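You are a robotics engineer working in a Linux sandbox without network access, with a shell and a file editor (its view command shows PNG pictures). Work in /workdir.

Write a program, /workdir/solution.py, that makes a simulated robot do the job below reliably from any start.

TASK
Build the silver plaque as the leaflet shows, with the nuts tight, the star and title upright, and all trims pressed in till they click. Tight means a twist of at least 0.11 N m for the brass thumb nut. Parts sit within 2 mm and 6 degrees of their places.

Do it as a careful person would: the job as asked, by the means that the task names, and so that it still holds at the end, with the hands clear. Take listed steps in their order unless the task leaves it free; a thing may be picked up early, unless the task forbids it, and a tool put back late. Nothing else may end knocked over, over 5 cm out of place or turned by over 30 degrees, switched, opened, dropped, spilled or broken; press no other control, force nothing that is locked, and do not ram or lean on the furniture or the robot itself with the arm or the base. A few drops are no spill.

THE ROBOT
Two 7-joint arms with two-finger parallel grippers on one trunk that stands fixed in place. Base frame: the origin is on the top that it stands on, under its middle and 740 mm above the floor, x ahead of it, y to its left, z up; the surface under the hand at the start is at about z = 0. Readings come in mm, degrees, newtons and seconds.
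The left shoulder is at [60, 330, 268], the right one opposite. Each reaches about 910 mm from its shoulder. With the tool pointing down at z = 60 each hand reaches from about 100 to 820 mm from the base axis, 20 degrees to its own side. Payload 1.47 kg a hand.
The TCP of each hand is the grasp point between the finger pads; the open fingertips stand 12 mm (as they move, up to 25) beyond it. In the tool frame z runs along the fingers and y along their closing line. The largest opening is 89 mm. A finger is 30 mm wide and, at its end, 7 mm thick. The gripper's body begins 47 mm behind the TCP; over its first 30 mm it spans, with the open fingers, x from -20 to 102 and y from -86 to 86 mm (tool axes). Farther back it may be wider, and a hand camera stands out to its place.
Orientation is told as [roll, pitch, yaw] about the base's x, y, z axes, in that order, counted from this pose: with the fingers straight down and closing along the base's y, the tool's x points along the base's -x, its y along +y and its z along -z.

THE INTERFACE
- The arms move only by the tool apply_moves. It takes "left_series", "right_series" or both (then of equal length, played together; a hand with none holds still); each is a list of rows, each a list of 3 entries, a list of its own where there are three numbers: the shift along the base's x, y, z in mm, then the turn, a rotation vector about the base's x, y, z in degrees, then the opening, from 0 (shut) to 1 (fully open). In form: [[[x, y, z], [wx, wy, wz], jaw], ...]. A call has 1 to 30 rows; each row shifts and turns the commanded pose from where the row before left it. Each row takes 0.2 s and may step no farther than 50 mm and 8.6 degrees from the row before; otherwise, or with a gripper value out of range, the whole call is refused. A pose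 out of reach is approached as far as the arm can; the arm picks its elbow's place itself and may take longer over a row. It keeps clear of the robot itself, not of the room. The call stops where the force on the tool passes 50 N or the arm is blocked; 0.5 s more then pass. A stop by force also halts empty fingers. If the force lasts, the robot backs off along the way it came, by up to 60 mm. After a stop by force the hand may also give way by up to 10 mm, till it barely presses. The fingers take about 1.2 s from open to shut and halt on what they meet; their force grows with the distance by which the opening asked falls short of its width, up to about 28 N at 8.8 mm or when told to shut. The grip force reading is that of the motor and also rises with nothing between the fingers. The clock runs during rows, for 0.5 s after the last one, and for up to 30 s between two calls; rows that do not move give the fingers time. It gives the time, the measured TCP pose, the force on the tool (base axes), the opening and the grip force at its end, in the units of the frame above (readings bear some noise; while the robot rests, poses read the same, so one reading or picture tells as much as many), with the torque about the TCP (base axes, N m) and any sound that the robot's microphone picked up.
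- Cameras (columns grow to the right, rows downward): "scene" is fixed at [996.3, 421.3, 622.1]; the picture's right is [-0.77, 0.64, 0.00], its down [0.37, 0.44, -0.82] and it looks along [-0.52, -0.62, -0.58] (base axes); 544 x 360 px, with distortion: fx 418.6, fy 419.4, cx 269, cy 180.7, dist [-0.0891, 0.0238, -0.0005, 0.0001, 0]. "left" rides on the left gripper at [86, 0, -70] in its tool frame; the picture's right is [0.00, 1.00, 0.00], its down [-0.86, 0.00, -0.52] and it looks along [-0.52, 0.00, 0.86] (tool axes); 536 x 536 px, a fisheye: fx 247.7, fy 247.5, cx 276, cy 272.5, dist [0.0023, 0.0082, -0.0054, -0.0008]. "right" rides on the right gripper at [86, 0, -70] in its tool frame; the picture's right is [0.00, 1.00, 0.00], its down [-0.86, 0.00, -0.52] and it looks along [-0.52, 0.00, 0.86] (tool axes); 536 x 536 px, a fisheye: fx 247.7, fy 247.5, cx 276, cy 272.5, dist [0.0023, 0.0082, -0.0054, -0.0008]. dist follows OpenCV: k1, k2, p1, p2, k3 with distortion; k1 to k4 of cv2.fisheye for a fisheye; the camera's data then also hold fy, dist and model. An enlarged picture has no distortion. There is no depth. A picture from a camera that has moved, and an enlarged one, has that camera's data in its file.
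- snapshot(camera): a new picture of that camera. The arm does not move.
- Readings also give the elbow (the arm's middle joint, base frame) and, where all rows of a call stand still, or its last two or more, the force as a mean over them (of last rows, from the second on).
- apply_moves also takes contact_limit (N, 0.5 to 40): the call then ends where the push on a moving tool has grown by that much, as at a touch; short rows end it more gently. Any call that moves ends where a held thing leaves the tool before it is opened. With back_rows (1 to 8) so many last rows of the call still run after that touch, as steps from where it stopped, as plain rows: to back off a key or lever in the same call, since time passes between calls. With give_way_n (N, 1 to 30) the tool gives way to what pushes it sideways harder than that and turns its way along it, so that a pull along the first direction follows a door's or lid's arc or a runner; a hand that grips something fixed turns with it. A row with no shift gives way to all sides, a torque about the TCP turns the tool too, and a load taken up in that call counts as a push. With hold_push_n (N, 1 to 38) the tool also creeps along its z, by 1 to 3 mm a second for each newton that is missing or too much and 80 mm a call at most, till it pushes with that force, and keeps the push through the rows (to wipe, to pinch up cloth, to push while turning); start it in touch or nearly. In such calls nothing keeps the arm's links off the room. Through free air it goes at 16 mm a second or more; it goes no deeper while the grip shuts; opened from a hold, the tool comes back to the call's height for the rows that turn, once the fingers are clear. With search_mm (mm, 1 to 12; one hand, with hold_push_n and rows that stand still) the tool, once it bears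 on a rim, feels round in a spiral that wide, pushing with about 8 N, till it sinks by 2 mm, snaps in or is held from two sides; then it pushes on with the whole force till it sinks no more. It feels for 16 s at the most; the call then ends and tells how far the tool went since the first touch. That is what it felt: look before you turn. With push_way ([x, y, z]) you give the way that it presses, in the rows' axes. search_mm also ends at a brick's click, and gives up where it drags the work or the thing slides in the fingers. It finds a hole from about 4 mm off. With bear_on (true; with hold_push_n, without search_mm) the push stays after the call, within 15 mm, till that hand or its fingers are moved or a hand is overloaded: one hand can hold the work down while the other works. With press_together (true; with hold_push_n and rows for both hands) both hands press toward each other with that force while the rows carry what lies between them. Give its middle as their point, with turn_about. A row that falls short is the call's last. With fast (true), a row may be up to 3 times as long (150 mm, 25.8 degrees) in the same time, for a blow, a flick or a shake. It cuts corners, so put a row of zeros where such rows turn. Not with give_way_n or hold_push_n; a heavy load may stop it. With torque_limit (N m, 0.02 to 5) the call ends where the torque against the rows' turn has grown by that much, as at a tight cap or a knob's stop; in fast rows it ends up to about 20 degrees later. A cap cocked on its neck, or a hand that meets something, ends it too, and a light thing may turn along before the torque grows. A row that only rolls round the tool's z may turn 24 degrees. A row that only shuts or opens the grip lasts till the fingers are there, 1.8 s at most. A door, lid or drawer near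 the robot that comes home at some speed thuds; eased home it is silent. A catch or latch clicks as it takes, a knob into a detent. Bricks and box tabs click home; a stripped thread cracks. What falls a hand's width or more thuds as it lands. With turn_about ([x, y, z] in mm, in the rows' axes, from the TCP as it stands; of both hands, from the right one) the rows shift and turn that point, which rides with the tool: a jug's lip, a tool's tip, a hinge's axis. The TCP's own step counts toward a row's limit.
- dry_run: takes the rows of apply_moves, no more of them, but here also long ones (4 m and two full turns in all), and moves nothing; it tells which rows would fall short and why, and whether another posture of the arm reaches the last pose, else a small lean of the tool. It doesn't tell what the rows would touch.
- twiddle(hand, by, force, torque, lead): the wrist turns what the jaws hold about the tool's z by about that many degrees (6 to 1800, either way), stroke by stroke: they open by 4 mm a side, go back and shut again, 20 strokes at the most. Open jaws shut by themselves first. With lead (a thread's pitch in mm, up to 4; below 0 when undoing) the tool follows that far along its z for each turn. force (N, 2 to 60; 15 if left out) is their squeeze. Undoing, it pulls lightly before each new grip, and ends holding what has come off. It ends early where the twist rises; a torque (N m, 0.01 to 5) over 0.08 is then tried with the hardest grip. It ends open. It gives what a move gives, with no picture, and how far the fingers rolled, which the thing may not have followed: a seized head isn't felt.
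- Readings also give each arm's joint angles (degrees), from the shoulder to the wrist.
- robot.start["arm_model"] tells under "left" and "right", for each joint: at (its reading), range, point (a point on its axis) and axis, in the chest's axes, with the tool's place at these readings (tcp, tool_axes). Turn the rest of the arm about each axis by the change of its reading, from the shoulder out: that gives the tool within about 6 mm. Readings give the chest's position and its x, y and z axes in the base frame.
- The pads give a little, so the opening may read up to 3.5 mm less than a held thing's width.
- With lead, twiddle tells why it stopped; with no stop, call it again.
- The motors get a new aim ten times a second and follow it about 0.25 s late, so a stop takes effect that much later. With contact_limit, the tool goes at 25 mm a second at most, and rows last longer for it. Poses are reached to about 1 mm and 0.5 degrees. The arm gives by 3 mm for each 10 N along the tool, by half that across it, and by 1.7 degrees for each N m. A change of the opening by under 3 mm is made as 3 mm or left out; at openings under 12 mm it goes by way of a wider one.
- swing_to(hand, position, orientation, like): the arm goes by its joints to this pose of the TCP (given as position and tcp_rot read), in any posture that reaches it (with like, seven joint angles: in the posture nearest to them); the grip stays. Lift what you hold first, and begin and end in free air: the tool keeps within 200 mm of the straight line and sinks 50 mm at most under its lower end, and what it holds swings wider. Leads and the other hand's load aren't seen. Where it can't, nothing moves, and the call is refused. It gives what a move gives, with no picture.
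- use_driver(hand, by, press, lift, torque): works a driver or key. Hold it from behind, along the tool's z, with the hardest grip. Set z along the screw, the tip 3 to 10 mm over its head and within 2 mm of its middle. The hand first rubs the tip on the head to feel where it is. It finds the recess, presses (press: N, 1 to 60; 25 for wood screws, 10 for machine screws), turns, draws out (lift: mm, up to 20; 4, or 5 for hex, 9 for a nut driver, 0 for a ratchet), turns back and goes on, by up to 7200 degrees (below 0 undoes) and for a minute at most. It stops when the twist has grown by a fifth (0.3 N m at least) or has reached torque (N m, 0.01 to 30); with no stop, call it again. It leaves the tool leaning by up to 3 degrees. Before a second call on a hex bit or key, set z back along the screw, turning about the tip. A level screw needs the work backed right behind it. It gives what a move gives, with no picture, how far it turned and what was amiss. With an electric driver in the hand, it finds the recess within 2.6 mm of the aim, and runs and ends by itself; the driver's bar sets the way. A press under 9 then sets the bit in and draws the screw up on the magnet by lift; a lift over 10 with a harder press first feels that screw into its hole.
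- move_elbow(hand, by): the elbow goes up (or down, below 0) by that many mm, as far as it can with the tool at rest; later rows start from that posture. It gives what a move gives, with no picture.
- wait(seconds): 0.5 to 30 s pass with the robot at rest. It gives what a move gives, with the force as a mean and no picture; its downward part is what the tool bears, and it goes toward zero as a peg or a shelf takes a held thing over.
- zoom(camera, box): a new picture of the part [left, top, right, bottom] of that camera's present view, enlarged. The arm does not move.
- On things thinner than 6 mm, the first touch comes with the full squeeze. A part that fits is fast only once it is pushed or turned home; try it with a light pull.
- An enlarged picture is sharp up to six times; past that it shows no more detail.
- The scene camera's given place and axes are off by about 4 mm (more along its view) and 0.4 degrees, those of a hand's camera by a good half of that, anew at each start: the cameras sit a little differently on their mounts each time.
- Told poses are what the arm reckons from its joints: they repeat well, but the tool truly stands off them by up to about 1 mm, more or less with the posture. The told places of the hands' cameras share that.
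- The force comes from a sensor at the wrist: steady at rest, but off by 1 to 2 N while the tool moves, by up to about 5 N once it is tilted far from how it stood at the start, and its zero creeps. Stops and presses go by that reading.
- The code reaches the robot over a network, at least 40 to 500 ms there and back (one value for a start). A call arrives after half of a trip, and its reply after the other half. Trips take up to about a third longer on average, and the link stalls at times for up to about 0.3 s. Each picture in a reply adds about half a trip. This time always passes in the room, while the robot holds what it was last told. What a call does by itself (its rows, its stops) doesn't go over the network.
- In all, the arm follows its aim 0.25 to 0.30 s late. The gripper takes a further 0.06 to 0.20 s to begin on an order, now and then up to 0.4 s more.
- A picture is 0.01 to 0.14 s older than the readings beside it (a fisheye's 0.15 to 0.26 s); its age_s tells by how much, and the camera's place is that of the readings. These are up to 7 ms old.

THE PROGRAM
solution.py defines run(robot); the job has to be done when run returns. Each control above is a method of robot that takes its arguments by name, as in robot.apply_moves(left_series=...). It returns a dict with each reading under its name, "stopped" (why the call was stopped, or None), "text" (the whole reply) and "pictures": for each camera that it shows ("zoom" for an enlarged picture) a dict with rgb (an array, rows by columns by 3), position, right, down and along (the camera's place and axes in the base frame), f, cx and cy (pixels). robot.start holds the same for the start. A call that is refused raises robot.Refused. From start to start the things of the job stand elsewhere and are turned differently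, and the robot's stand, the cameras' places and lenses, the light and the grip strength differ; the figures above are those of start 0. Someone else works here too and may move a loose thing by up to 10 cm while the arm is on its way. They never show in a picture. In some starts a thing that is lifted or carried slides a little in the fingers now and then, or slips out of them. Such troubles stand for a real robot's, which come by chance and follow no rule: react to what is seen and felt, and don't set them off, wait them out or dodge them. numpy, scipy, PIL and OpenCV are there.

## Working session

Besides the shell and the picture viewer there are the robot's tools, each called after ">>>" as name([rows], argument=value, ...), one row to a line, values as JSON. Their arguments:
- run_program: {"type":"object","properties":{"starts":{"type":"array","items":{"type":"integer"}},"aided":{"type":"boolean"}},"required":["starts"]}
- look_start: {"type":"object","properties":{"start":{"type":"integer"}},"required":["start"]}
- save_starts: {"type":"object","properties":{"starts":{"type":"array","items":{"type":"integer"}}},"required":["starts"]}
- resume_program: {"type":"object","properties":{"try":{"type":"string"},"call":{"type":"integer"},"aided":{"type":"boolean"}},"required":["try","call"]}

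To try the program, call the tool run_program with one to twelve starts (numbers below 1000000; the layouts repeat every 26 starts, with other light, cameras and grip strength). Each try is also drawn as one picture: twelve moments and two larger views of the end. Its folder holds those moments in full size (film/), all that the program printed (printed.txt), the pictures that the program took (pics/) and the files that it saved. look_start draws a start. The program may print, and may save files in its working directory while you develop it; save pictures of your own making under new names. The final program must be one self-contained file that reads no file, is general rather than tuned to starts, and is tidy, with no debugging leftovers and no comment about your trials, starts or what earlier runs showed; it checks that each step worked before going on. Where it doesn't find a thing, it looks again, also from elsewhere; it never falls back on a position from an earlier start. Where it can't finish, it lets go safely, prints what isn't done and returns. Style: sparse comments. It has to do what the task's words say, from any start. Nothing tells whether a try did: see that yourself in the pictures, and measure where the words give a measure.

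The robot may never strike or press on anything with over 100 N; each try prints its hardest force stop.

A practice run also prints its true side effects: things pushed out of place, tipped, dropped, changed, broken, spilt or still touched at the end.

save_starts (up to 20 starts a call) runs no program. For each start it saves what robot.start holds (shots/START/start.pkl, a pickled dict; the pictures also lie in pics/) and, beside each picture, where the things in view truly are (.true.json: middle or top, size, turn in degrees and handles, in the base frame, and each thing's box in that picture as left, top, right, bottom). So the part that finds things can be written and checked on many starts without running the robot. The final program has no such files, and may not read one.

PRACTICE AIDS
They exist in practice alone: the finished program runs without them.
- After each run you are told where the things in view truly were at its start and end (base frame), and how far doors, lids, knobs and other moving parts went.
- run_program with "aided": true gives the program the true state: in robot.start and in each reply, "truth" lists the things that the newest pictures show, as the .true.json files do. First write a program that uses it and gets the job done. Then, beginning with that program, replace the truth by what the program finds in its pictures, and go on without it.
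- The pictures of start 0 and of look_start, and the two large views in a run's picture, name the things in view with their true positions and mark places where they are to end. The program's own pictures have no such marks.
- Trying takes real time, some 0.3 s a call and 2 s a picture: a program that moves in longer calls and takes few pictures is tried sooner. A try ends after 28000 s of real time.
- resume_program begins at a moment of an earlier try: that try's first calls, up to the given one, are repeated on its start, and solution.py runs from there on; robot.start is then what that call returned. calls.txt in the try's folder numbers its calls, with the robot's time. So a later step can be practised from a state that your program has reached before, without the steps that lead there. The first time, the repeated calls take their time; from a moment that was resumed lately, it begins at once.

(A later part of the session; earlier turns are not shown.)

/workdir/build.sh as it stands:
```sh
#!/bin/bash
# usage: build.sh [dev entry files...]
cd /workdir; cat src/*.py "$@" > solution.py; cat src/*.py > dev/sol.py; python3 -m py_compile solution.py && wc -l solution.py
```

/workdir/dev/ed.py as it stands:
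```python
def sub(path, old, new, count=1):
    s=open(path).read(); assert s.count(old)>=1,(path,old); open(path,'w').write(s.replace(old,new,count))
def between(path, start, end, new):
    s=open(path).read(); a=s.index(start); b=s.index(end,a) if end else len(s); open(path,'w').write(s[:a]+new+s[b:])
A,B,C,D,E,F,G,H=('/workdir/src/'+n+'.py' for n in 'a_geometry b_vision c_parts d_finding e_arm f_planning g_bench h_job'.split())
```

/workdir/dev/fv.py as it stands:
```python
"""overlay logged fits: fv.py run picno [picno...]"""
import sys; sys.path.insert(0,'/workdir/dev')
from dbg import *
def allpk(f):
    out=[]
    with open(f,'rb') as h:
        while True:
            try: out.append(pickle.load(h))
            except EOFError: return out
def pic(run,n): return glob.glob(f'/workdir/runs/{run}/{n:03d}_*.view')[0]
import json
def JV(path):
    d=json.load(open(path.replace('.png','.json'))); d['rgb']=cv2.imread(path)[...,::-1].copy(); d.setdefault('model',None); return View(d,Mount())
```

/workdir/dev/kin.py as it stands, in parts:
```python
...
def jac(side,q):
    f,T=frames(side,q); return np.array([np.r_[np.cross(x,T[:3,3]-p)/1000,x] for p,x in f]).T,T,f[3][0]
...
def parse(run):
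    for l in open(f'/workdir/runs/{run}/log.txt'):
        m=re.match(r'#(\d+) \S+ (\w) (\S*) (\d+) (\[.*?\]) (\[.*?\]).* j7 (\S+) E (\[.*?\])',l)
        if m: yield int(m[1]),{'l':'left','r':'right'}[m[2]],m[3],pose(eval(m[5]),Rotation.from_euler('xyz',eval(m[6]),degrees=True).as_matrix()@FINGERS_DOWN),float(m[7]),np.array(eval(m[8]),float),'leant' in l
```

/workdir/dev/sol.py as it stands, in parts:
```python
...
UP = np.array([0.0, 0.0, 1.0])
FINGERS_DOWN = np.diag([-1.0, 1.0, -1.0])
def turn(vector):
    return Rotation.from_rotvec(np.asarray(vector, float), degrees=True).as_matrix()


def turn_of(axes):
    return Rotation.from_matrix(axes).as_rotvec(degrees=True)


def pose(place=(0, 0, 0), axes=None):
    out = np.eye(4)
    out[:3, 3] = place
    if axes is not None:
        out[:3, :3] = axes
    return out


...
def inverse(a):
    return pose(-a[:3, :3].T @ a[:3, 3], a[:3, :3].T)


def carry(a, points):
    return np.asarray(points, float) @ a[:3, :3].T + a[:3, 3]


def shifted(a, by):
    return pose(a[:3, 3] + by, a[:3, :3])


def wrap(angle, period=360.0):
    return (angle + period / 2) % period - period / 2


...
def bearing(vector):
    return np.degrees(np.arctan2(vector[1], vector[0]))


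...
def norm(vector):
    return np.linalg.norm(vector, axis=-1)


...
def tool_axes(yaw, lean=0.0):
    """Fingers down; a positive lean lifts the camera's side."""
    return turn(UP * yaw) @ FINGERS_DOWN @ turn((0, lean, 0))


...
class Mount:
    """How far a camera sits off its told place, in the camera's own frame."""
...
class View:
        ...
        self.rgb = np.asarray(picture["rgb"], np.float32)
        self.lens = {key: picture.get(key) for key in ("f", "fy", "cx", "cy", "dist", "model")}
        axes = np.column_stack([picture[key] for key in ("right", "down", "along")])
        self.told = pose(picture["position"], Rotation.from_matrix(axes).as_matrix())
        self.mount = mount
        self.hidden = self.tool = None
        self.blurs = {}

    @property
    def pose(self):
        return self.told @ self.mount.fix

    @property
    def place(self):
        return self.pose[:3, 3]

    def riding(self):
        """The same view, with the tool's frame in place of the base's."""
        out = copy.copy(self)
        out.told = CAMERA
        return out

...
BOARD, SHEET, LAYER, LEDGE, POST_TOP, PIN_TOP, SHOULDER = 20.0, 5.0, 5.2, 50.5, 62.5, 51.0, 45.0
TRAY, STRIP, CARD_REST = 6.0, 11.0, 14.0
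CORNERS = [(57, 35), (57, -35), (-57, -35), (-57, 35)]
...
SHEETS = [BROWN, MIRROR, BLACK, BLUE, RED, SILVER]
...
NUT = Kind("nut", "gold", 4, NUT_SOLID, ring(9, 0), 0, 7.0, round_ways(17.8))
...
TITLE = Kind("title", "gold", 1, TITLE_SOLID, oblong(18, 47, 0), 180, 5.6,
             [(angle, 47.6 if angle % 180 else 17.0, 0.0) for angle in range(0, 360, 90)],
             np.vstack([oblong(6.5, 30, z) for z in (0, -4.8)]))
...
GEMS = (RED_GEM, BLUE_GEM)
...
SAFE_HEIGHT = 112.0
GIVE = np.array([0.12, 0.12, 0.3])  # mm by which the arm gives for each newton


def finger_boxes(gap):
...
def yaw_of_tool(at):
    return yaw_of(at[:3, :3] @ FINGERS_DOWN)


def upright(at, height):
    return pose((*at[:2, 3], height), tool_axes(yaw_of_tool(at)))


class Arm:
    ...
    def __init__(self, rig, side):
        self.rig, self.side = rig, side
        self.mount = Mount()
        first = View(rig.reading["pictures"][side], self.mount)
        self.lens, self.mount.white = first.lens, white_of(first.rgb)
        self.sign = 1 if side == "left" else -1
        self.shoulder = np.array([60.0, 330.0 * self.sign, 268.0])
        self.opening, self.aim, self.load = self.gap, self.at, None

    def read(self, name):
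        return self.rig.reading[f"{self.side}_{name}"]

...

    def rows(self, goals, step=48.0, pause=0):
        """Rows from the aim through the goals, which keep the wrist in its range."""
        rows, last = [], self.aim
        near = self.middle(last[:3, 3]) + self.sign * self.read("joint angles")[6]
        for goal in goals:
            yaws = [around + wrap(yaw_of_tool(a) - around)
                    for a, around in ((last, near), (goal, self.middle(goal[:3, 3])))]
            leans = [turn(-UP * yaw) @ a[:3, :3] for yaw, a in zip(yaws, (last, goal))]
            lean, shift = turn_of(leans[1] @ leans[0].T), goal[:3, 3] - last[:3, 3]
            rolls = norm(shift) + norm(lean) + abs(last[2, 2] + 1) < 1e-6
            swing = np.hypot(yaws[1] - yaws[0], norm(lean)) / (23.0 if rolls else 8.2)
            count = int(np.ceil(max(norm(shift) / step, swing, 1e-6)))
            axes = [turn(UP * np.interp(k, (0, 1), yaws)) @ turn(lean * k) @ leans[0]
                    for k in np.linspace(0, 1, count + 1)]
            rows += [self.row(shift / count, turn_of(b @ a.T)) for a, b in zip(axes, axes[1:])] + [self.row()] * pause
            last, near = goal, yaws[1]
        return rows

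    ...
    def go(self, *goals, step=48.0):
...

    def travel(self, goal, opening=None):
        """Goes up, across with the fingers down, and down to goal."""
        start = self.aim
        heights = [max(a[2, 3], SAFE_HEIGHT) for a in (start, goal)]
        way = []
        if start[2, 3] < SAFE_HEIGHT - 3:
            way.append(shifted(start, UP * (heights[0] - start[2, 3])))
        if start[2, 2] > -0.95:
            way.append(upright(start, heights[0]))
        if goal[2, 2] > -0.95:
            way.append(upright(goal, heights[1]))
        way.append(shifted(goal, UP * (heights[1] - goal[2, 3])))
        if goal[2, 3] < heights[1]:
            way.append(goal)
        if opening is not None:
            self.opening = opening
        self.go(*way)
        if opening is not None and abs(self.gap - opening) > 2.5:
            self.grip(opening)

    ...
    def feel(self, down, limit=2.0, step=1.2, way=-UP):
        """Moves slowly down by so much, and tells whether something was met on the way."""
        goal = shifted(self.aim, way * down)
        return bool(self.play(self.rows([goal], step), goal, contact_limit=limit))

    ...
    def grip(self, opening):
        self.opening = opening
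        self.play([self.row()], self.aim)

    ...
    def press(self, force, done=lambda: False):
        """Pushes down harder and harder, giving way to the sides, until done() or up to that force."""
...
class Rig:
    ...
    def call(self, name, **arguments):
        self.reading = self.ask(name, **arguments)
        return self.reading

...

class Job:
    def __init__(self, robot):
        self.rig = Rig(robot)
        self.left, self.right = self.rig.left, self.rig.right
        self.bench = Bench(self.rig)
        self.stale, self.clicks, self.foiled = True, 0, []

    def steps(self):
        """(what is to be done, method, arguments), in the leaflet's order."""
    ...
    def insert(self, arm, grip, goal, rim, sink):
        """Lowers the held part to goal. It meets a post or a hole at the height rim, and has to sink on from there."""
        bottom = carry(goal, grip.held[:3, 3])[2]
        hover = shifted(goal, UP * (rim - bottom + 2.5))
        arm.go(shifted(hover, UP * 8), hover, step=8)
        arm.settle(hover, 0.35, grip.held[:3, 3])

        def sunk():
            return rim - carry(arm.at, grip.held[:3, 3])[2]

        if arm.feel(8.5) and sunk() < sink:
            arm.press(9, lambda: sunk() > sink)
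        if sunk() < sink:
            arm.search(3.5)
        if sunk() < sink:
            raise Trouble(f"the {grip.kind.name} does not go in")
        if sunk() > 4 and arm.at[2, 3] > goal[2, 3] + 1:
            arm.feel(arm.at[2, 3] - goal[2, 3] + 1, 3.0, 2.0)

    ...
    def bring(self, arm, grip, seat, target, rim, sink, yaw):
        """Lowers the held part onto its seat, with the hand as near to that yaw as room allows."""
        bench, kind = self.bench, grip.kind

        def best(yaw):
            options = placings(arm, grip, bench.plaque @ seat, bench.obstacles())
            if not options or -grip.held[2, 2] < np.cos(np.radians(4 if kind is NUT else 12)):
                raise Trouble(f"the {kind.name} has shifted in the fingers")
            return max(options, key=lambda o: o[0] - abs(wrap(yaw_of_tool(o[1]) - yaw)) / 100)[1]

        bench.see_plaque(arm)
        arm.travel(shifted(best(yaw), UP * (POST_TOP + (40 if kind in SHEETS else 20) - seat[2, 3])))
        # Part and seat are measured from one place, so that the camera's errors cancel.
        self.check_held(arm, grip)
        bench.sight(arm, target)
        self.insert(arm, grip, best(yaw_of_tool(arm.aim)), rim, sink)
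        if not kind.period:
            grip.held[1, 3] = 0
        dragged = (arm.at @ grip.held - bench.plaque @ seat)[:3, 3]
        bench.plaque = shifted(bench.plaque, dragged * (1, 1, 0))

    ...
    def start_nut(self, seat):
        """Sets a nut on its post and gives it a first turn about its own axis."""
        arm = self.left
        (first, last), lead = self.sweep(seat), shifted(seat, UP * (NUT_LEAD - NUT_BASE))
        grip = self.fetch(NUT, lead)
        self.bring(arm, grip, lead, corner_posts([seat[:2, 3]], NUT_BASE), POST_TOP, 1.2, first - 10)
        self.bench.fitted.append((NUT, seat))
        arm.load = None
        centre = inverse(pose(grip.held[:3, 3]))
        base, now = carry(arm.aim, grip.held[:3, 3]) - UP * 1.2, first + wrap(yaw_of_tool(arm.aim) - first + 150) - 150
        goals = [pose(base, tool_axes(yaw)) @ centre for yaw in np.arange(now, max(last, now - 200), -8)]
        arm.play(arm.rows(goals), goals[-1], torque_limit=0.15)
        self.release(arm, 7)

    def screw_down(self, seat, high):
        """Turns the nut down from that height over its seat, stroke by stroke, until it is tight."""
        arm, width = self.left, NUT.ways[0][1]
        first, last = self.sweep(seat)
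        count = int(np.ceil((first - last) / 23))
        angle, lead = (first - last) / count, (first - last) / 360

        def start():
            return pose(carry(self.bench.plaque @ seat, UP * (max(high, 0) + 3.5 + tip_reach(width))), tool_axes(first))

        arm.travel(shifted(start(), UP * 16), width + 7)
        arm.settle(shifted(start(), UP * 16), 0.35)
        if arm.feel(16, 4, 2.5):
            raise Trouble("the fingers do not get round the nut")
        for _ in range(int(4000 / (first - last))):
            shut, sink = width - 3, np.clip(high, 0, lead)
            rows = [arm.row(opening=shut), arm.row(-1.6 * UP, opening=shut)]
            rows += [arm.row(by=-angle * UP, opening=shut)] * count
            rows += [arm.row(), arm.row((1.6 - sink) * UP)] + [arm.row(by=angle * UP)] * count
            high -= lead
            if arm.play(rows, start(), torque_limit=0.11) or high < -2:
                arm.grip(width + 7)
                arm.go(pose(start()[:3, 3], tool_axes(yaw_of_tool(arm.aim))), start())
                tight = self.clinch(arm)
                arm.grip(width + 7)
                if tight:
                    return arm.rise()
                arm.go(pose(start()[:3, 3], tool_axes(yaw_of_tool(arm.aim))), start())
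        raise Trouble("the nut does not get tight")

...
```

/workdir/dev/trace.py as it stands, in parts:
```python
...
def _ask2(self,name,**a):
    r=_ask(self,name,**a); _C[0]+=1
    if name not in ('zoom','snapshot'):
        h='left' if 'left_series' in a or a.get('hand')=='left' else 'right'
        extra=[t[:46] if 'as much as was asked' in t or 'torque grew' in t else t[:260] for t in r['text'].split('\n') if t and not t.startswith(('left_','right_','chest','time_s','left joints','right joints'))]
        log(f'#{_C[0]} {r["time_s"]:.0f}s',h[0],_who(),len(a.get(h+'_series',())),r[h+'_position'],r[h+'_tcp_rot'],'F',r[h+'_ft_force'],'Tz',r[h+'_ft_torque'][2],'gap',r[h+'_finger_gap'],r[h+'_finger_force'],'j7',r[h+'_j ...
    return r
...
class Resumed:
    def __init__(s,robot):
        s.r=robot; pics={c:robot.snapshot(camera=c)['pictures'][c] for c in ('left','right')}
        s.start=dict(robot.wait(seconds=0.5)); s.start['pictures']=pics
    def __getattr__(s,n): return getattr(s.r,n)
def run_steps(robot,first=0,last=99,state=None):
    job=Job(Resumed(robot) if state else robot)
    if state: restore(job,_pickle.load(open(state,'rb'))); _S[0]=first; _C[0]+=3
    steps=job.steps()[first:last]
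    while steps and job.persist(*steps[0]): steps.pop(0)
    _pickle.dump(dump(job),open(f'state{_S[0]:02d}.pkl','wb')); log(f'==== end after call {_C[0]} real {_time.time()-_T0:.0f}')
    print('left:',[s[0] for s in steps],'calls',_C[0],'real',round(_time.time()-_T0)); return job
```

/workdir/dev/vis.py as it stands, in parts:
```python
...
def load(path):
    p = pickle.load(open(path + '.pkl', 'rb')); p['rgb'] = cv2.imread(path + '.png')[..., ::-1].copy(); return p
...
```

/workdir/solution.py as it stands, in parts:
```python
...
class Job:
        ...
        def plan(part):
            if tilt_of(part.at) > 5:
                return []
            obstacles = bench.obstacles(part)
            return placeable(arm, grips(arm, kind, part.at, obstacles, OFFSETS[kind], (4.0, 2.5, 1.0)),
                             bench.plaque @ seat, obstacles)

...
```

```bash
cd /workdir && grep -h leant runs/023_start4[379]/log.txt | cut -c1-420; python3 - <<'E'
import pickle,numpy as np
np.set_printoptions(precision=1,suppress=True,linewidth=200)
d=pickle.load(open('shots/0/start.pkl','rb'))
for s in ('left','right'):
    m=d['arm_model'][s]
    for k in m: print(s,k,m[k])
print([k for k in d])
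E
python3 - <<'E'
import pickle,numpy as np
q=pickle.load(open('/tmp/q.pkl','rb')); print(type(q), len(q)); 
k=list(q)[0] if isinstance(q,dict) else 0
print(k, q[k][:2] if isinstance(q[k],list) else q[k])
E
```

```text
#226 421s r go<travel<look_from 14 [545.9, -506.1, 134.6] [0.0, 0.1, -90.1] F [0.1, 0.1, -0.6] Tz -0.01 gap 20.0 0.1 j7 -112.6 E [183, -361, 537] ['the right upper arm leant on something, up to 13 N'] [-9.4, 15.2, -11.2, 114.2, 3.9, 50.9, -112.6]
#525 1183s l screw_down<put_nut 30 [527.7, 93.9, 86.6] [-0.2, -0.1, -91.3] F [0.1, 0.8, -0.9] Tz 0.01 gap 25.2 0.1 j7 114.2 E [194, 257, 523] ['the left upper arm leant on something, up to 6 N'] [29.7, 20.8, -3.1, 114.8, 1.8, 44.6, 114.2]
#526 1192s l screw_down<put_nut 30 [527.0, 94.7, 85.1] [-0.1, -0.1, -91.4] F [-0.4, 0.6, -0.9] Tz 0.01 gap 25.2 0.0 j7 114.3 E [195, 258, 523] ['the left upper arm leant on something, up to 4 N'] [29.1, 20.8, -2.5, 115.1, 1.4, 44.2, 114.3]
#557 1040s l start_nut<put_nut 25 [518.0, 53.8, 87.7] [0.2, -0.2, 22.5] F [0.6, 0.1, -0.1] Tz 0.02 gap 16.9 15.9 j7 -112.9 E [229, 300, 511] ['the left upper arm leant on something, up to 6 N'] [0.5, 26.4, 33.4, 111.4, -19.7, 47.9, -112.9]
#569 1069s l screw_down<put_nut 30 [517.1, 53.6, 86.1] [-0.2, 0.0, -96.0] F [0.2, 0.5, -0.6] Tz 0.01 gap 25.2 0.0 j7 113.7 E [194, 242, 519] ['the left upper arm leant on something, up to 6 N'] [34.5, 22.5, -3.7, 112.1, 2.1, 45.5, 113.7]
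#574 1108s l screw_down<put_nut 30 [517.4, 54.1, 82.0] [-0.2, -0.1, -96.2] F [0.6, 0.3, -0.1] Tz 0.0 gap 25.2 0.1 j7 113.6 E [197, 242, 517] ['the left upper arm leant on something, up to 4 N'] [33.8, 22.9, -2.9, 112.3, 1.8, 44.9, 113.6]
left at [39.83, -11.28, -0.72, 118.94, -0.14, 72.34, -140.82]
left range [[-175.0, 175.0], [-116.0, 118.0], [-175.0, 175.0], [-3.0, 181.0], [-175.0, 175.0], [-95.0, 178.0], [-175.0, 175.0]]
left point [[60.0, 330.0, 0.0], [60.0, 330.0, 0.0], [16.0, 366.7, 287.4], [55.9, 334.2, 297.6], [327.3, 113.4, 267.6], [327.3, 113.4, 267.6], [386.2, 65.4, 170.6]]
left axis [[0.0, 0.0, -1.0], [0.6406, 0.7679, 0.0], [0.1502, -0.1253, -0.9807], [0.6311, 0.7757, -0.0025], [-0.7387, 0.6019, 0.3034], [0.6316, 0.7753, -0.0002], [0.0001, 0.0002, 1.0]]
left slides [False, False, False, False, False, False, False]
left tcp [386.2, 65.4, 20.8]
left tool_axes [[-1.0, -0.0001, 0.0001], [-0.0001, 1.0, -0.0002], [-0.0001, -0.0002, -1.0]]
right at [73.78, -43.84, -44.17, 131.06, -29.07, 84.31, -138.06]
right range [[-175.0, 175.0], [-116.0, 118.0], [-175.0, 175.0], [-3.0, 181.0], [-175.0, 175.0], [-95.0, 178.0], [-175.0, 175.0]]
right point [[60.0, -330.0, 0.0], [60.0, -330.0, 0.0], [3.3, -524.9, 211.4], [46.0, -509.0, 237.4], [329.8, -304.9, 270.9], [329.8, -304.9, 270.9], [386.4, -254.2, 173.9]]
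right axis [[0.0, 0.0, 1.0], [-0.9602, 0.2793, 0.0], [-0.1935, -0.6651, 0.7212], [-0.5483, 0.6829, 0.4827], [0.7405, 0.6647, -0.0991], [-0.668, 0.7442, -0.0009], [0.0006, -0.0007, -1.0]]
right slides [False, False, False, False, False, False, False]
right tcp [386.5, -254.3, 24.1]
right tool_axes [[-1.0, 0.0004, -0.0006], [0.0004, 1.0, -0.0007], [0.0006, -0.0007, -1.0]]
['stopped', 'text', 'time_s', 'left_position', 'left_tcp_rot', 'left_ft_force', 'left_ft_torque', 'left_finger_gap', 'left_finger_force', 'left_joint angles', 'left_elbow', 'right_position', 'right_tcp_rot', 'right_ft_force', 'right_ft_torque', 'right_finger_gap', 'right_finger_force', 'right_joint angles', 'right_elbow', 'chest position', 'chest axes', 'pictures', 'arm_model']
<class 'list'> 644
0 ('023_start42', 1, 'right', 'go<travel<look_from', array([[ 4.17867074e-01,  9.08506794e-01,  1.58564509e-03,
         4.87900000e+02],
       [ 9.08508178e-01, -4.17866437e-01, -7.29315257e-04,
        -3.81100000e+02],
       [-1.08420217e-19,  1.74532837e-03, -9.99998477e-01,
         2.63800000e+02],
       [ 0.00000000e+00,  0.00000000e+00,  0.00000000e+00,
         1.00000000e+00]]), array([ 36.07732245, -11.41397725, -39.80393867, 120.27152427,
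        -7.85709213,  68.67150248, -65.59849559]), False)
```

```bash
cd /workdir && cat > /tmp/t1.py <<'E'
import sys; sys.path.insert(0,'/workdir/dev')
from kin import *
Q=pickle.load(open('/tmp/q.pkl','rb'))
np.set_printoptions(precision=1,suppress=True,linewidth=200)
def sim(side,q,A,B,dyaw,W):
    q=q.copy(); n=int(max(norm(B[:3,3]-A[:3,3])/20,abs(dyaw)/5,1))+1
    y0=yaw_of_tool(A); l0=turn(-UP*y0)@A[:3,:3]; l1=turn(-UP*yaw_of_tool(B))@B[:3,:3]; lean=turn_of(l1@l0.T)
    for k in np.linspace(0,1,n+1)[1:]:
        G=pose(A[:3,3]+k*(B[:3,3]-A[:3,3]),turn(UP*(y0+k*dyaw))@turn(lean*k)@l0)
        for _ in range(2):
            J,T,E=jac(side,q); e=np.r_[(G[:3,3]-T[:3,3])/1000,np.radians(turn_of(G[:3,:3]@T[:3,:3].T))]
            q+=np.degrees(W*(np.linalg.pinv(J*W)@e))
    return q
last={}; res=[]
for run,n,side,who,T,q,le in Q:
    if (run,side) in last:
        A,q0=last[run,side]
        if norm(q-q0)>25:
            s=1 if side=='left' else -1
            mid=lambda a:155*s+bearing(a[:2,3]-np.array([60,330*s]))
            d=(mid(T)+wrap(yaw_of_tool(T)-mid(T)))-(mid(A)+wrap(yaw_of_tool(A)-mid(A)))
            p=sim(side,q0,A,T,d,np.ones(7)); res.append((q[0]-q0[0],p[0]-q[0]))
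            if len(res)%4==0 or abs(p[0]-q[0])>8: print(run[-7:],n,side[0],who[:22],'q1 %.0f->%.0f pred %.0f'%(q0[0],q[0],p[0]),'q2 %.0f->%.0f'%(q0[1],q[1]),'dyaw %.0f'%d)
    last[run,side]=T,q
res=np.array(res); print(len(res),res.std(0),np.percentile(abs(res[:,1]),[50,90,99]))
E
python3 /tmp/t1.py | tail -60
```

```text
start49 53 l go<travel<look_from q1 46->34 pred 38 q2 8->7 dyaw -90
start49 65 l go<travel<look_from q1 52->40 pred 40 q2 15->13 dyaw -90
start49 77 l go<travel<look_from q1 65->52 pred 53 q2 16->13 dyaw -90
start49 87 l go<travel<look_from q1 102->-119 pred 102 q2 -0->-0 dyaw -85
start49 89 l go<travel<look_from q1 -119->117 pred -119 q2 -0->-0 dyaw -90
start49 91 l go<travel<look_from q1 117->-87 pred 111 q2 -0->15 dyaw 0
start49 93 l go<travel<look_from q1 -87->78 pred -101 q2 15->-11 dyaw 90
start49 95 l go<travel<look_from q1 78->69 pred 69 q2 -11->-9 dyaw 85
start49 99 l go<travel<look_from q1 64->-101 pred 79 q2 -17->21 dyaw -85
start49 105 l go<travel<look_from q1 -103->-117 pred -117 q2 46->34 dyaw 90
start49 107 l go<travel<look_from q1 -117->46 pred -133 q2 34->-29 dyaw 85
start49 113 l go<travel<look_from q1 23->10 pred 10 q2 25->24 dyaw -90
start49 128 l go<travel<look_from q1 11->20 pred 21 q2 15->16 dyaw 90
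start49 140 l go<travel<set_down q1 38->32 pred -1 q2 10->26 dyaw -7
start49 145 l go<travel<look_from q1 32->39 pred 58 q2 26->-7 dyaw -18
start49 158 l go<travel<set_down q1 34->-106 pred -6 q2 -11->63 dyaw -74
start49 163 l go<travel<look_from q1 -106->51 pred -116 q2 63->-16 dyaw -36
start49 169 l go<travel<confirm q1 27->46 pred 44 q2 -14->-9 dyaw -139
start49 175 l go<travel<set_down q1 46->-100 pred 76 q2 -3->40 dyaw 0
start49 180 l go<travel<look_from q1 -100->48 pred -120 q2 40->-15 dyaw -36
start49 184 l go<travel<look_from q1 34->25 pred 23 q2 -14->-14 dyaw 85
start49 192 l go<travel<set_down q1 42->-94 pred 113 q2 -2->39 dyaw -3
start49 197 l go<travel<look_from q1 -94->42 pred -115 q2 39->-11 dyaw -54
start49 199 l go<travel<look_from q1 42->31 pred 33 q2 -11->-11 dyaw 90
start49 204 r go<travel<look_from q1 -70->138 pred -50 q2 -1->25 dyaw 0
start49 206 r go<travel<look_from q1 138->-40 pred 139 q2 25->-14 dyaw 25
start49 210 r go<travel<look_from q1 -31->132 pred -47 q2 -26->36 dyaw -85
start49 216 r go<travel<look_from q1 129->137 pred 136 q2 60->25 dyaw 160
start49 218 r go<travel<take q1 137->-50 pred 129 q2 25->-3 dyaw -0
start49 223 r go<travel<look_from q1 -50->96 pred -26 q2 7->20 dyaw 0
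start49 246 r go<travel<touch q1 85->101 pred 101 q2 36->26 dyaw 0
start49 277 r go<travel<look_from q1 95->46 pred 46 q2 33->27 dyaw -2
start49 301 r go<travel<take q1 141->98 pred 95 q2 28->16 dyaw -0
start49 321 r go<travel<take q1 63->57 pred 57 q2 24->38 dyaw -0
start49 342 r go<travel<look_from q1 87->-61 pred 118 q2 37->-19 dyaw -1
start49 344 r go<travel<take q1 -61->-64 pred -63 q2 -19->-3 dyaw 0
start49 345 r go<take<drop_in q1 -64->117 pred -65 q2 -3->-5 dyaw 0
start49 349 r go<travel<look_from q1 117->98 pred 152 q2 -5->21 dyaw 0
start49 365 r go<travel<park q1 87->-71 pred 104 q2 38->-1 dyaw -2
start49 392 l go<travel<look_from q1 33->47 pred 49 q2 18->6 dyaw -60
start49 435 l go<travel<look_from q1 45->48 pred 49 q2 22->5 dyaw -45
start49 458 l go<travel<bring q1 49->69 pred 66 q2 6->14 dyaw 107
start49 485 l go<screw_down<put_nut q1 59->66 pred 67 q2 17->17 dyaw 53
start49 506 l go<travel<bring q1 40->49 pred 51 q2 5->5 dyaw 115
start49 514 l go<travel<touch q1 31->-142 pred 44 q2 8->-4 dyaw 226
start49 518 l go<travel<screw_down q1 -143->38 pred -143 q2 -5->6 dyaw -1
start49 530 l screw_down<put_nut q1 33->18 pred 19 q2 8->9 dyaw -156
start49 550 l go<travel<look_from q1 5->16 pred 14 q2 11->5 dyaw -75
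start49 576 l screw_down<put_nut q1 34->26 pred 26 q2 23->23 dyaw -54
start49 606 l start_nut<put_nut q1 33->4 pred 4 q2 29->35 dyaw -192
start49 631 l go<travel<look_from q1 39->13 pred 12 q2 29->5 dyaw -168
start49 644 l go<travel<bring q1 12->19 pred 19 q2 6->23 dyaw 1
start49 673 l go<travel<look_from q1 7->12 pred 13 q2 -2->6 dyaw -45
start49 689 l go<travel<confirm q1 27->18 pred 18 q2 21->-1 dyaw -61
start49 710 l go<travel<touch q1 16->32 pred 33 q2 5->23 dyaw 92
start49 734 l go<travel<look_from q1 32->23 pred 23 q2 18->5 dyaw -49
start49 753 l go<travel<bring q1 31->39 pred 40 q2 5->14 dyaw 37
start49 771 r go<travel<park q1 -71->-90 pred -71 q2 -1->-0 dyaw -0
start49 772 l go<travel<look_from q1 44->29 pred 30 q2 15->5 dyaw -91
401 [56.6 58.9] [  1.3 122.2 197.9]
```

```bash
cd /workdir && grep -n -m3 -B6 -A2 "joint 1\|short" runs/023_start40/log.txt | grep -v "fit \|pic " | cut -c1-420 | head -24; grep -c . runs/023_start40/calls.txt; sed -n '127,131p' runs/023_start42/calls.txt | cut -c1-200; ls runs/023_start42 | grep state | head -3; grep -n "==== step [012] " runs/023_start42/log.txt
```

```text
613-#465 770s r go<travel<look_from 12 [540.3, 14.1, 269.7] [-0.1, 0.2, -89.9] F [-0.2, -0.1, 0.0] Tz -0.01 gap 53.1 0.0 j7 -34.0 E [268, -312, 481]  
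615-#467 777s r go<travel<look_from 5 [536.5, 78.6, 136.5] [0.1, 0.1, -90.2] F [-1.0, 0.2, -0.5] Tz -0.01 gap 53.1 0.1 j7 -16.2 E [347, -301, 342]  
619:#469 778s r go<travel<look_from 3 [536.6, 78.5, 136.7] [0.1, 0.1, -90.1] F [-0.7, -0.1, 0.0] Tz -0.01 gap 53.1 0.0 j7 -16.2 E [347, -300, 343] ['right hand out of reach, approached as far as the arm can: row 1 (row 1: joint 1 at its end (1 is at the shoulder); short by 45.0 mm and 5.0 degrees)'] 
620:#470 779s r go<travel<look_from 3 [536.5, 78.5, 136.6] [0.1, 0.1, -90.1] F [-0.7, 0.0, 0.0] Tz 0.0 gap 53.1 0.0 j7 -16.2 E [347, -300, 343] ['right hand out of reach, approached as far as the arm can: row 1 (row 1: joint 1 at its end (1 is at the shoulder); short by 46.0 mm and 5.0 degrees)'] 
621:#471 780s r go<travel<look_from 3 [536.5, 78.5, 136.7] [0.1, 0.1, -90.1] F [-0.8, -0.1, 0.2] Tz -0.01 gap 53.1 0.0 j7 -16.2 E [347, -300, 343] ['right hand out of reach, approached as far as the arm can: row 1 (row 1: joint 1 at its end (1 is at the shoulder); short by 46.0 mm and 5.0 degrees)'] 
622-!!!! TROUBLE the right hand did not get to [536. 166. 160.] ['lay', 'drop_in', 'see_sheet', '<genexpr>', 'fit_sheet', 'look_from', 'travel', 'go']
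496
127 218.7 s apply_moves
128 226.4 s apply_moves
129 228.8 s apply_moves
130 230.5 s apply_moves
131 237.3 s apply_moves
state00.pkl
state01.pkl
state02.pkl
1:==== step 0 finding the parts after call 0 real 0
152:==== step 1 setting the small parts upright after call 120 real 257
333:==== step 2 readying the right hand after call 275 real 618
```

```bash
cd /workdir && cat > /tmp/e1.py <<'E'
import sys; sys.path.insert(0,'/workdir/dev')
from ed import *
sub(C,"TRAY, STRIP, CARD_REST = 6.0, 11.0, 14.0","TRAY, STRIP, CARD_REST = 6.0, 12.0, 14.0")
sub(E,'''GIVE = np.array([0.12, 0.12, 0.3])  # mm by which the arm gives for each newton
''','''GIVE = np.array([0.12, 0.12, 0.3])  # mm by which the arm gives for each newton
SHOULDER_CLEAR = 12.0  # the least angle of the first joint that keeps the shoulder's housing off the leaflet
''')
sub(E,'''        self.mount = Mount()
''','''        self.mount, self.model = Mount(), rig.reading["arm_model"][side]
''')
sub(E,'''    @property
    def force(self):''','''    @property
    def joints(self):
        return np.array(self.read("joint angles"), float)

    @property
    def force(self):''')
sub(E,'''self.sign * self.read("joint angles")[6]''','''self.sign * self.joints[6]''')
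sub(E,'''    def rows(self, goals, step=48.0, pause=0):''','''    def rates(self, joints):
        """How the tool shifts, in metres, and turns with each joint."""
        moved, axes = np.eye(4), []
        for angle, at, point, axis in zip(joints, self.model["at"], self.model["point"], self.model["axis"]):
            axes.append((carry(moved, point), moved[:3, :3] @ axis))
            moved = moved @ pose(point, turn(np.multiply(axis, angle - at))) @ inverse(pose(point))
        tcp = carry(moved, self.model["tcp"])
        return np.array([np.r_[np.cross(axis, tcp - point) / 1000, axis] for point, axis in axes]).T

    def cramp(self, joints, rows):
        """How far the shoulder leaves its bounds on these rows, along which the joints turn as little as they can."""
        excess = []
        for shift, by, _ in rows:
            joints = joints + np.linalg.pinv(self.rates(joints)) @ np.r_[np.degrees(shift) / 1000, by]
            excess += [SHOULDER_CLEAR - joints[0], abs(joints[2]) - 100]
        return max(excess)

    def swivel(self, rows):
        """Swings the elbow round, with the tool at rest, to where these rows cramp the shoulder least."""
        options = [(self.cramp(self.joints, rows), [])]
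        for side in (1, -1):
            way = [self.joints]
            for count in range(1, 7):
                idle = np.linalg.svd(self.rates(way[-1]))[2][-1]
                way.append(way[-1] + 24 * side * np.sign(idle[0] - idle[2]) * idle)
                options.append((max(self.cramp(way[-1], rows), -12) + count, way[1:]))
        orientation = Rotation.from_matrix(self.aim[:3, :3] @ FINGERS_DOWN).as_euler("xyz", degrees=True)
        for like in min(options, key=lambda option: option[0])[1]:
            self.rig.call("swing_to", hand=self.side, position=self.aim[:3, 3].tolist(),
                          orientation=orientation.tolist(), like=like.tolist())

    def rows(self, goals, step=48.0, pause=0):''')
between(E,'''    def travel(self, goal, opening=None):''','''        if opening is not None and abs(self.gap''','''    def travel(self, goal, opening=None, then=()):
        """Goes up, across with the fingers down, and down to goal, with the elbow set for the poses that come then."""
        start = self.aim
        heights = [max(a[2, 3], SAFE_HEIGHT) for a in (start, goal)]
        lift = [shifted(start, UP * (heights[0] - start[2, 3]))] * int(start[2, 3] < SAFE_HEIGHT - 3)
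        way = [upright(a, height) for a, height in zip((start, goal), heights) if a[2, 2] > -0.95]
        way.append(shifted(goal, UP * (heights[1] - goal[2, 3])))
        if goal[2, 3] < heights[1]:
            way.append(goal)
        if opening is not None:
            self.opening = opening
        if self.cramp(self.joints, self.rows([*lift, *way, *then])) > 0:
            if lift:
                self.go(lift.pop())
            self.swivel(self.rows([*way, *then]))
        self.go(*lift, *way)
''')
sub(H,'''        arm.travel(shifted(best(yaw), UP * (POST_TOP + (40 if kind in SHEETS else 20) - seat[2, 3])))
''','''        above = shifted(best(yaw), UP * (POST_TOP + (40 if kind in SHEETS else 20) - seat[2, 3]))
        arm.travel(above, then=[pose(above[:3, 3], tool_axes(yaw - FIRST_TURN))] * (kind is NUT))
''')
sub(H,"max(last, now - 200)","max(last, now - FIRST_TURN)")
sub(H,'''        arm.travel(shifted(start(), UP * 16), width + 7)
''','''        arm.travel(shifted(start(), UP * 16), width + 7, [pose(start()[:3, 3], tool_axes(last))])
''')
sub(H,'''class Job:''','''FIRST_TURN = 200.0  # by which a nut is turned as it is set on its post


class Job:''')
sub(H,'''        if arm.feel(8.5) and sunk() < sink:
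            arm.press(9, lambda: sunk() > sink)
''','''        wanted = max(sink, rim - bottom - 1.2) if grip.kind in (*GEMS, TITLE) else sink
        if arm.feel(8.5) and sunk() < wanted:
            arm.press(9, lambda: sunk() > wanted)
''')
sub('/workdir/dev/trace.py',"s.start['pictures']=pics","s.start['pictures']=pics; s.start['arm_model']=_pickle.load(open('/workdir/shots/0/start.pkl','rb'))['arm_model']")
sub('/workdir/dev/trace.py',"""'j7',r[h+'_joint angles'][6],'E',[round(v) for v in r[h+'_elbow']],extra or '',r[h+'_joint angles'] if any('leant' in t for t in extra) else '')""","""'q',[round(v) for v in r[h+'_joint angles']],extra or '')""")
E
python3 /tmp/e1.py; grep -n "blue gem" runs/023_start50/log.txt | head -12 | cut -c1-200; awk '/==== step 20/,/TROUBLE/' runs/023_start50/log.txt | grep -v "pic " | cut -c1-230 | head -50
```

```text
102:   LOCATE blue gem [423.3   29.41  10.33] tilt 0 yaw 0.0 q 0.86 from [421.4  29.6  10. ]
116:   LOCATE blue gem [449.26  93.22  11.89] tilt 0 yaw 0.0 q 0.77 from [448.4  95.6  10. ]
818:==== step 20 blue gem after call 613 real 2589
822:   TAKE blue gem [454.26  84.56  37.53] yaw 120 held [-10.     0.    26.53] open 22.6 score 10.4
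850:!!!! TROUBLE the blue gem is not in its place ['put_trim', 'check_trim']
871:   LOCATE blue gem [431.76 -84.15  53.48] tilt 93 yaw 127.3 q 0.69 from [428.12 -81.03  50.8 ]
875:   TAKE blue gem [423.3   29.41  37.03] yaw 120 held [ 0.    0.   26.53] open 22.6 score 7.2
893:   LOCATE blue gem [399.71  51.48  10.59] tilt 0 yaw 0.0 q 0.80 from [399.52  51.13  15.7 ]
897:   TAKE blue gem [399.71  51.48  37.03] yaw 120 held [ 0.    0.   26.53] open 22.6 score 7.2
915:   LOCATE blue gem [399.01  50.95  10.56] tilt 0 yaw 0.0 q 0.82 from [398.92  50.73  16.  ]
919:   TAKE blue gem [399.01  50.95  37.03] yaw 120 held [ 0.    0.   26.53] open 22.6 score 7.2
935:   LOCATE blue gem [399.55  50.5   10.47] tilt 0 yaw 0.0 q 0.79 from [399.3   50.24  16.2 ]
==== step 20 blue gem after call 613 real 2589
#614 1186s l go<travel<confirm 14 [453.7, 84.9, 81.2] [0.0, -0.3, 120.1] F [0.2, 0.8, 0.8] Tz 0.0 gap 22.7 0.1 j7 -22.6 E [167, 290, 543]  
   fit confirm<pick<fetch [449.09  93.94  11.  ] tilt 0 yaw 0.0 d [-0.17  0.72  0.    0.    0.    0.  ] q 0.71
   TAKE blue gem [454.26  84.56  37.53] yaw 120 held [-10.     0.    26.53] open 22.6 score 10.4
#616 1188s l go<take<pick 4 [453.7, 85.3, 50.7] [0.0, -0.3, 120.1] F [0.4, 0.8, 0.7] Tz 0.0 gap 22.7 0.1 j7 -20.7 E [185, 285, 534]  
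#617 1189s l settle<take<pick 3 [454.7, 84.7, 51.4] [0.3, 0.1, 120.1] F [0.0, 0.6, 0.5] Tz 0.0 gap 22.7 0.1 j7 -21.4 E [186, 286, 534]  
#618 1191s l feel<take<pick 6 [454.7, 84.8, 37.1] [0.3, 0.1, 120.1] F [0.2, 0.9, 0.8] Tz 0.0 gap 22.7 0.0 j7 -20.4 E [195, 283, 529]  
#619 1192s l grip<take<pick 1 [454.7, 84.8, 37.2] [0.2, 0.1, 120.1] F [0.4, 1.0, 0.9] Tz 0.01 gap 14.0 19.8 j7 -20.4 E [195, 283, 529]  
#620 1194s l feel<rise<take 4 [454.3, 84.5, 51.4] [0.3, 0.1, 120.1] F [0.1, 0.9, 0.6] Tz -0.01 gap 14.0 19.1 j7 -21.3 E [185, 286, 534]  
#621 1196s l go<travel<look_from 8 [398.7, 16.6, 134.9] [0.1, 0.1, 90.3] F [0.1, 0.7, 0.5] Tz 0.01 gap 14.0 19.4 j7 -44.1 E [129, 286, 554]  
   fit fit_plaque<see_plaque<bring [398.47 -69.06  -0.08] tilt 0 yaw -172.3 d [ 0.16 -0.06 -0.08  0.    0.    0.03] q 0.80
   fit fit_plaque<see_plaque<bring [398.47 -69.06  -0.08] tilt 0 yaw -172.3 d [ 0.16 -0.06 -0.08  0.    0.    0.03] q 0.80
#623 1198s l go<travel<bring 8 [419.2, -95.7, 108.9] [-0.1, 0.0, 49.5] F [0.2, 1.0, 0.7] Tz -0.01 gap 14.0 19.9 j7 -68.4 E [214, 240, 507]  
   fit check_held<bring<put_trim [-12.04   0.37  26.2 ] tilt 180 yaw 0.0 d [-2.03  0.37  0.    0.    0.    0.  ] q 0.79
   fit check_held<bring<put_trim [-10.38   0.08  29.01] tilt 175 yaw -120.0 d [-0.37  0.08  2.81  0.   -4.92 -0.  ] q 0.19
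   fit sight<bring<put_trim [397.95 -68.94   0.  ] tilt 0 yaw -172.5 d [-0.52  0.13  0.    0.    0.   -0.23] q 0.52
   fit sight<bring<put_trim [397.95 -68.94   0.  ] tilt 0 yaw -172.5 d [-0.52  0.13  0.    0.    0.   -0.23] q 0.52
#626 1201s l go<insert<bring 6 [416.8, -96.5, 78.7] [-0.1, 0.0, 49.6] F [0.1, 0.8, 0.6] Tz 0.0 gap 14.0 20.0 j7 -66.7 E [223, 233, 497]  
#627 1202s l settle<insert<bring 3 [417.5, -97.2, 78.5] [0.4, 0.1, 49.5] F [0.0, 0.9, 0.9] Tz 0.0 gap 14.0 19.2 j7 -67.0 E [225, 232, 496]  
#628 1204s l feel<insert<bring 8 [417.9, -96.3, 73.9] [0.4, 0.0, 49.6] F [1.1, 2.4, 0.5] Tz 0.0 gap 14.0 19.7 j7 -66.8 E [226, 231, 494] ['stopped in row 7 (left hand): the force on the'] 
#629 1205s l grip<release<put_trim 1 [417.4, -97.3, 74.4] [0.4, 0.0, 49.1] F [0.2, 1.0, 0.6] Tz -0.01 gap 18.0 0.1 j7 -67.2 E [226, 231, 494]  
#630 1207s l feel<rise<release 4 [417.4, -97.0, 88.9] [0.3, 0.0, 49.1] F [0.2, 0.6, 0.7] Tz -0.01 gap 18.0 0.1 j7 -67.8 E [221, 235, 499]  
#631 1209s l go<travel<look_from 8 [398.4, 17.3, 135.2] [-0.4, 0.2, 89.9] F [0.0, 1.1, 0.4] Tz -0.01 gap 18.0 0.1 j7 -44.5 E [126, 287, 555]  
   fit fit_plaque<see_plaque<check_trim [398.07 -69.7    0.07] tilt 0 yaw -172.4 d [-0.84 -1.4   0.07  0.    0.    0.15] q 0.80
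   fit fit_plaque<see_plaque<check_trim [398.07 -69.7    0.07] tilt 0 yaw -172.4 d [-0.84 -1.39  0.07  0.    0.    0.15] q 0.80
   fit check_trim<put_trim [424.61 -88.47  45.8 ] tilt 0 yaw -172.4 d [-0.16 -0.13  0.    0.    0.    0.  ] q 0.06
!!!! TROUBLE the blue gem is not in its place ['put_trim', 'check_trim']
```

```bash
cd /workdir && cat > dev/plan.sh <<'E'
#!/bin/bash
# usage: plan.sh run first last [run first last ...]  -> writes dev/resume.py, prints the call numbers
python3 - "$@" <<'P'
import sys,pickle
a=sys.argv[1:]; plan=[]
for run,first,last in zip(a[::3],a[1::3],a[2::3]):
    st=f'/workdir/runs/{run}/state{int(first):02d}.pkl'; n=pickle.load(open(st,'rb'))['calls']
    t=float(open(f'/workdir/runs/{run}/calls.txt').read().split('\n')[n-1].split()[1]); plan.append((t,int(first),int(last),st)); print(run,'call',n,'t',t)
open('/workdir/dev/resume.py','w').write(f'''
def run(robot):
    t,first,last,state=min({plan},key=lambda p:abs(p[0]-robot.start['time_s']))
    run_steps(robot,first,last,state)
''')
P
E
chmod +x dev/plan.sh; grep -n "==== step 1[4-8]" runs/023_start49/log.txt; dev/plan.sh 023_start42 1 2 023_start49 16 17 023_start50 20 21; ./build.sh dev/trace.py dev/resume.py; python3 -c "import ast;ast.parse(open('solution.py').read())"; cat dev/mock.py | head -40
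```

```text
603:==== step 14 nut after call 449 real 981
660:==== step 15 nut after call 495 real 1476
719:==== step 16 nut after call 543 real 1849
775:==== step 17 nut after call 588 real 2216
833:==== step 18 title after call 635 real 2632
023_start42 call 120 t 201.8
023_start49 call 543 t 1010.5
023_start50 call 613 t 1181.8
1990 solution.py
"""Kinematic stand-in: checks planning, row limits and code paths without pictures."""
import sys,os; sys.path.insert(0,'/workdir/dev')
from dbg import *
import sol, time
from scipy.spatial.transform import Rotation
class Robot:
    class Refused(Exception): pass
    def __init__(s,st,parts,P,tray,sheets):
        s.start=st; s.parts=parts; s.P=P; s.tray=tray; s.sheets=sheets; s.t=0; s.calls=0; s.pics=0
        s.at={h:pose(st[h+'_position'],tool_axes(0)) for h in ('left','right')}; s.yaw={'left':0,'right':0}; s.gap={'left':89,'right':89}; s.force=0; s.job=None
    def apply_moves(s,left_series=None,right_series=None,**o):
        h='left' if left_series else 'right'; rows=left_series or right_series; assert 1<=len(rows)<=30; stopped=None; arm=getattr(s.job,h); s.calls+=1; text=''
        import inspect; stack=[f.function for f in inspect.stack(0)]
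        for sh,tu,op in rows:
            a=s.at[h]; roll=norm(sh)<1e-9 and norm(np.cross(tu,a[:3,2]))<0.3
            assert norm(sh)<=50 and norm(tu)<=(24 if roll else 8.6) and 0<=op<=1,(sh,tu,op)
            b=pose(a[:3,3]+sh,turn(tu)@a[:3,:3]); s.yaw[h]+=wrap(yaw_of_tool(b)-yaw_of_tool(a)); s.at[h]=b; s.t+=.2
            j7=arm.sign*(s.yaw[h]-arm.middle(b[:3,3])); 
            if abs(j7)>168: print('J7',h,round(j7),stack[2:6])
            fl=inspect.stack(0); loc={f.function:f.frame.f_locals for f in fl}
            g=op*89
            if 'take' in stack and g<loc['take']['grip'].width: g=loc['take']['grip'].width
            elif arm.load and g<arm.load.width: g=arm.load.width
            s.gap[h]=g
            if s.job.bench.tray is not None and s.job.bench.plaque is not None and 'feel' not in stack and 'screw_down' not in stack and 'start_nut' not in stack and 'press' not in stack and 'grip' not in stack:
                r=s.job.bench.obstacles().hand_room(b,g)
                if r<0.5: print('ROOM',round(r,1),b[:3,3].round(),round(yaw_of_tool(b)),stack[2:6])
            if 'contact_limit' in o and sh[2]<0:
                z=None
                if 'touch' in stack: z=loc['touch']['goal'][2,3]
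                if 'insert' in stack: z=loc['insert']['goal'][2,3]
                if 'set_down' in stack: z=loc['set_down']['goal'][2,3]
                if z is not None and b[2,3]<z: b[2,3]=z; stopped='force'; break
            if 'torque_limit' in o and tu[2]<0 and ('clinch' in stack or ('screw_down' in stack and loc['screw_down']['high']<0)): stopped='torque'; break
        if 'press' in stack: text='heard: snap'
        s.t+=.8; r=dict(stopped=stopped,text=text)
        for k in ('left','right'):
            ar=getattr(s.job,k)
            r.update({k+'_position':list(s.at[k][:3,3]),k+'_tcp_rot':list(Rotation.from_matrix(s.at[k][:3,:3]@FINGERS_DOWN).as_euler('xyz',degrees=True)),k+'_finger_gap':s.gap[k],k+'_ft_force':[0,0,0],k+'_joint angles':[0]*6+[ar.sign*(s.yaw[k]-ar.middle(s.at[k][:3,3]))]})
        return r
```

>>> resume_program(try="023_start42", call=120)

```text
start 42: the program ran to its end; ended at 482 s after 138 calls; force stops 0; side effects: none; picture: runs/025_start42/film.png
truly, at the start (base frame, mm): plaque back middle [429.0, 61.0, 31.0], turned 96.0 degrees; brown window card middle [391.0, -205.0, 17.0], turned 90.0 degrees; black window card middle [549.0, -319.0, 17.0], turned 90.0 degrees; blue window card middle [391.0, -91.0, 17.0], turned 90.0 degrees; red window card middle [549.0, -205.0, 17.0], turned 90.0 degrees; silver window card middle [391.0, -319.0, 17.0], turned 90.0 degrees; mirror tile middle [549.0, -91.0, 16.0], turned 90.0 degrees; black collar middle [551.0, 166.0, 4.0], turned -94.0 degrees; black collar middle [572.0, 129.0, 4.0], turned 51.0 degrees; black collar middle [610.0, 237.0, 8.0], turned 100.0 degrees; black collar middle [581.0, 284.0, 10.0], turned -14.0 degrees; brass thumb nut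 middle [374.0, 223.0, 14.0], turned 149.0 degrees; brass thumb nut middle [418.0, 216.0, 14.0], turned 135.0 degrees; brass thumb nut middle [375.0, 293.0, 14.0], turned 101.0 degrees; brass thumb nut middle [576.0, 408.0, 9.0], turned 4.0 degrees; blue gem stud middle [476.0, 195.0, 14.0], turned 28.0 degrees
truly, at the end (base frame, mm): plaque back middle [429.0, 61.0, 31.0], turned 96.0 degrees; brown window card middle [391.0, -205.0, 17.0], turned 90.0 degrees; black window card middle [549.0, -319.0, 17.0], turned 90.0 degrees; blue window card middle [391.0, -91.0, 17.0], turned 90.0 degrees; red window card middle [549.0, -205.0, 17.0], turned 90.0 degrees; silver window card middle [391.0, -319.0, 17.0], turned 90.0 degrees; mirror tile middle [549.0, -91.0, 16.0], turned 90.0 degrees; black collar middle [551.0, 166.0, 4.0], turned -94.0 degrees; black collar middle [572.0, 129.0, 4.0], turned 51.0 degrees; black collar middle [564.0, 235.0, 10.0], turned 96.0 degrees; black collar middle [581.0, 284.0, 10.0], turned -14.0 degrees; brass thumb nut middle [375.0, 293.0, 14.0], turned 101.0 degrees; brass thumb nut middle [563.0, 340.0, 14.0], turned -78.0 degrees; red gem stud middle [536.0, 268.0, 14.0], turned -136.0 degrees; gold title plate middle [406.0, 361.0, 12.0], turned 29.0 degrees; gold star middle [521.0, 385.0, 11.0], turned 31.0 degrees
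setting the small parts upright: the left hand did not get to [570. 367.  57.]
setting down: the left hand did not get to [575. 418.  54.]
left: [] calls 258 real 421
```

>>> resume_program(try="023_start49", call=543)

```text
start 49: the program ran to its end; ended at 1143 s after 51 calls; force stops 0; side effects: none; picture: runs/026_start49/film.png
truly, at the start (base frame, mm): plaque back middle [462.0, 16.0, 31.0], turned 92.0 degrees; brown window card middle [391.0, -255.0, 17.0], turned 90.0 degrees; black window card middle [549.0, -369.0, 17.0], turned 90.0 degrees; blue window card middle [391.0, -141.0, 17.0], turned 90.0 degrees; red window card middle [549.0, -255.0, 17.0], turned 90.0 degrees; silver window card middle [391.0, -369.0, 17.0], turned 90.0 degrees; mirror tile middle [549.0, -141.0, 16.0], turned 90.0 degrees; black collar middle [513.0, 156.0, 10.0], turned 15.0 degrees; black collar middle [545.0, 156.0, 10.0], turned 83.0 degrees; black collar middle [505.0, 389.0, 4.0], turned 41.0 degrees; black collar middle [510.0, 331.0, 10.0], turned -104.0 degrees; brass thumb nut middle [492.0, 110.0, 8.0], turned 132.0 degrees; brass thumb nut middle [414.0, 111.0, 9.0], turned -174.0 degrees; brass thumb nut middle [536.0, 240.0, 14.0], turned -42.0 degrees; brass thumb nut middle [489.0, 288.0, 14.0], turned 2.0 degrees; blue gem stud middle [358.0, 160.0, 14.0], turned 93.0 degrees
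truly, at the end (base frame, mm): plaque back middle [461.0, 18.0, 31.0], turned 92.0 degrees; black window card middle [461.0, 17.0, 28.0], turned 92.0 degrees; blue window card middle [461.0, 17.0, 33.0], turned 92.0 degrees; red window card middle [462.0, 17.0, 38.0], turned 92.0 degrees; silver window card middle [461.0, 18.0, 43.0], turned 92.0 degrees; mirror tile middle [442.0, 17.0, 22.0], turned 92.0 degrees; black collar middle [519.0, -16.0, 50.0], turned -30.0 degrees; black collar middle [517.0, 55.0, 50.0], turned 25.0 degrees; black collar middle [406.0, -19.0, 50.0], turned -34.0 degrees; black collar middle [403.0, 50.0, 50.0], turned -160.0 degrees; brass thumb nut middle [492.0, 110.0, 8.0], turned 132.0 degrees; brass thumb nut middle [406.0, -19.0, 62.0], turned -99.0 degrees; brass thumb nut middle [403.0, 51.0, 62.0], turned -59.0 degrees; brass thumb nut middle [517.0, 55.0, 62.0], turned 51.0 degrees; blue gem stud middle [358.0, 160.0, 14.0], turned 93.0 degrees; red gem stud middle [401.0, 218.0, 14.0], turned 170.0 degrees
left: [] calls 594 real 1931
```

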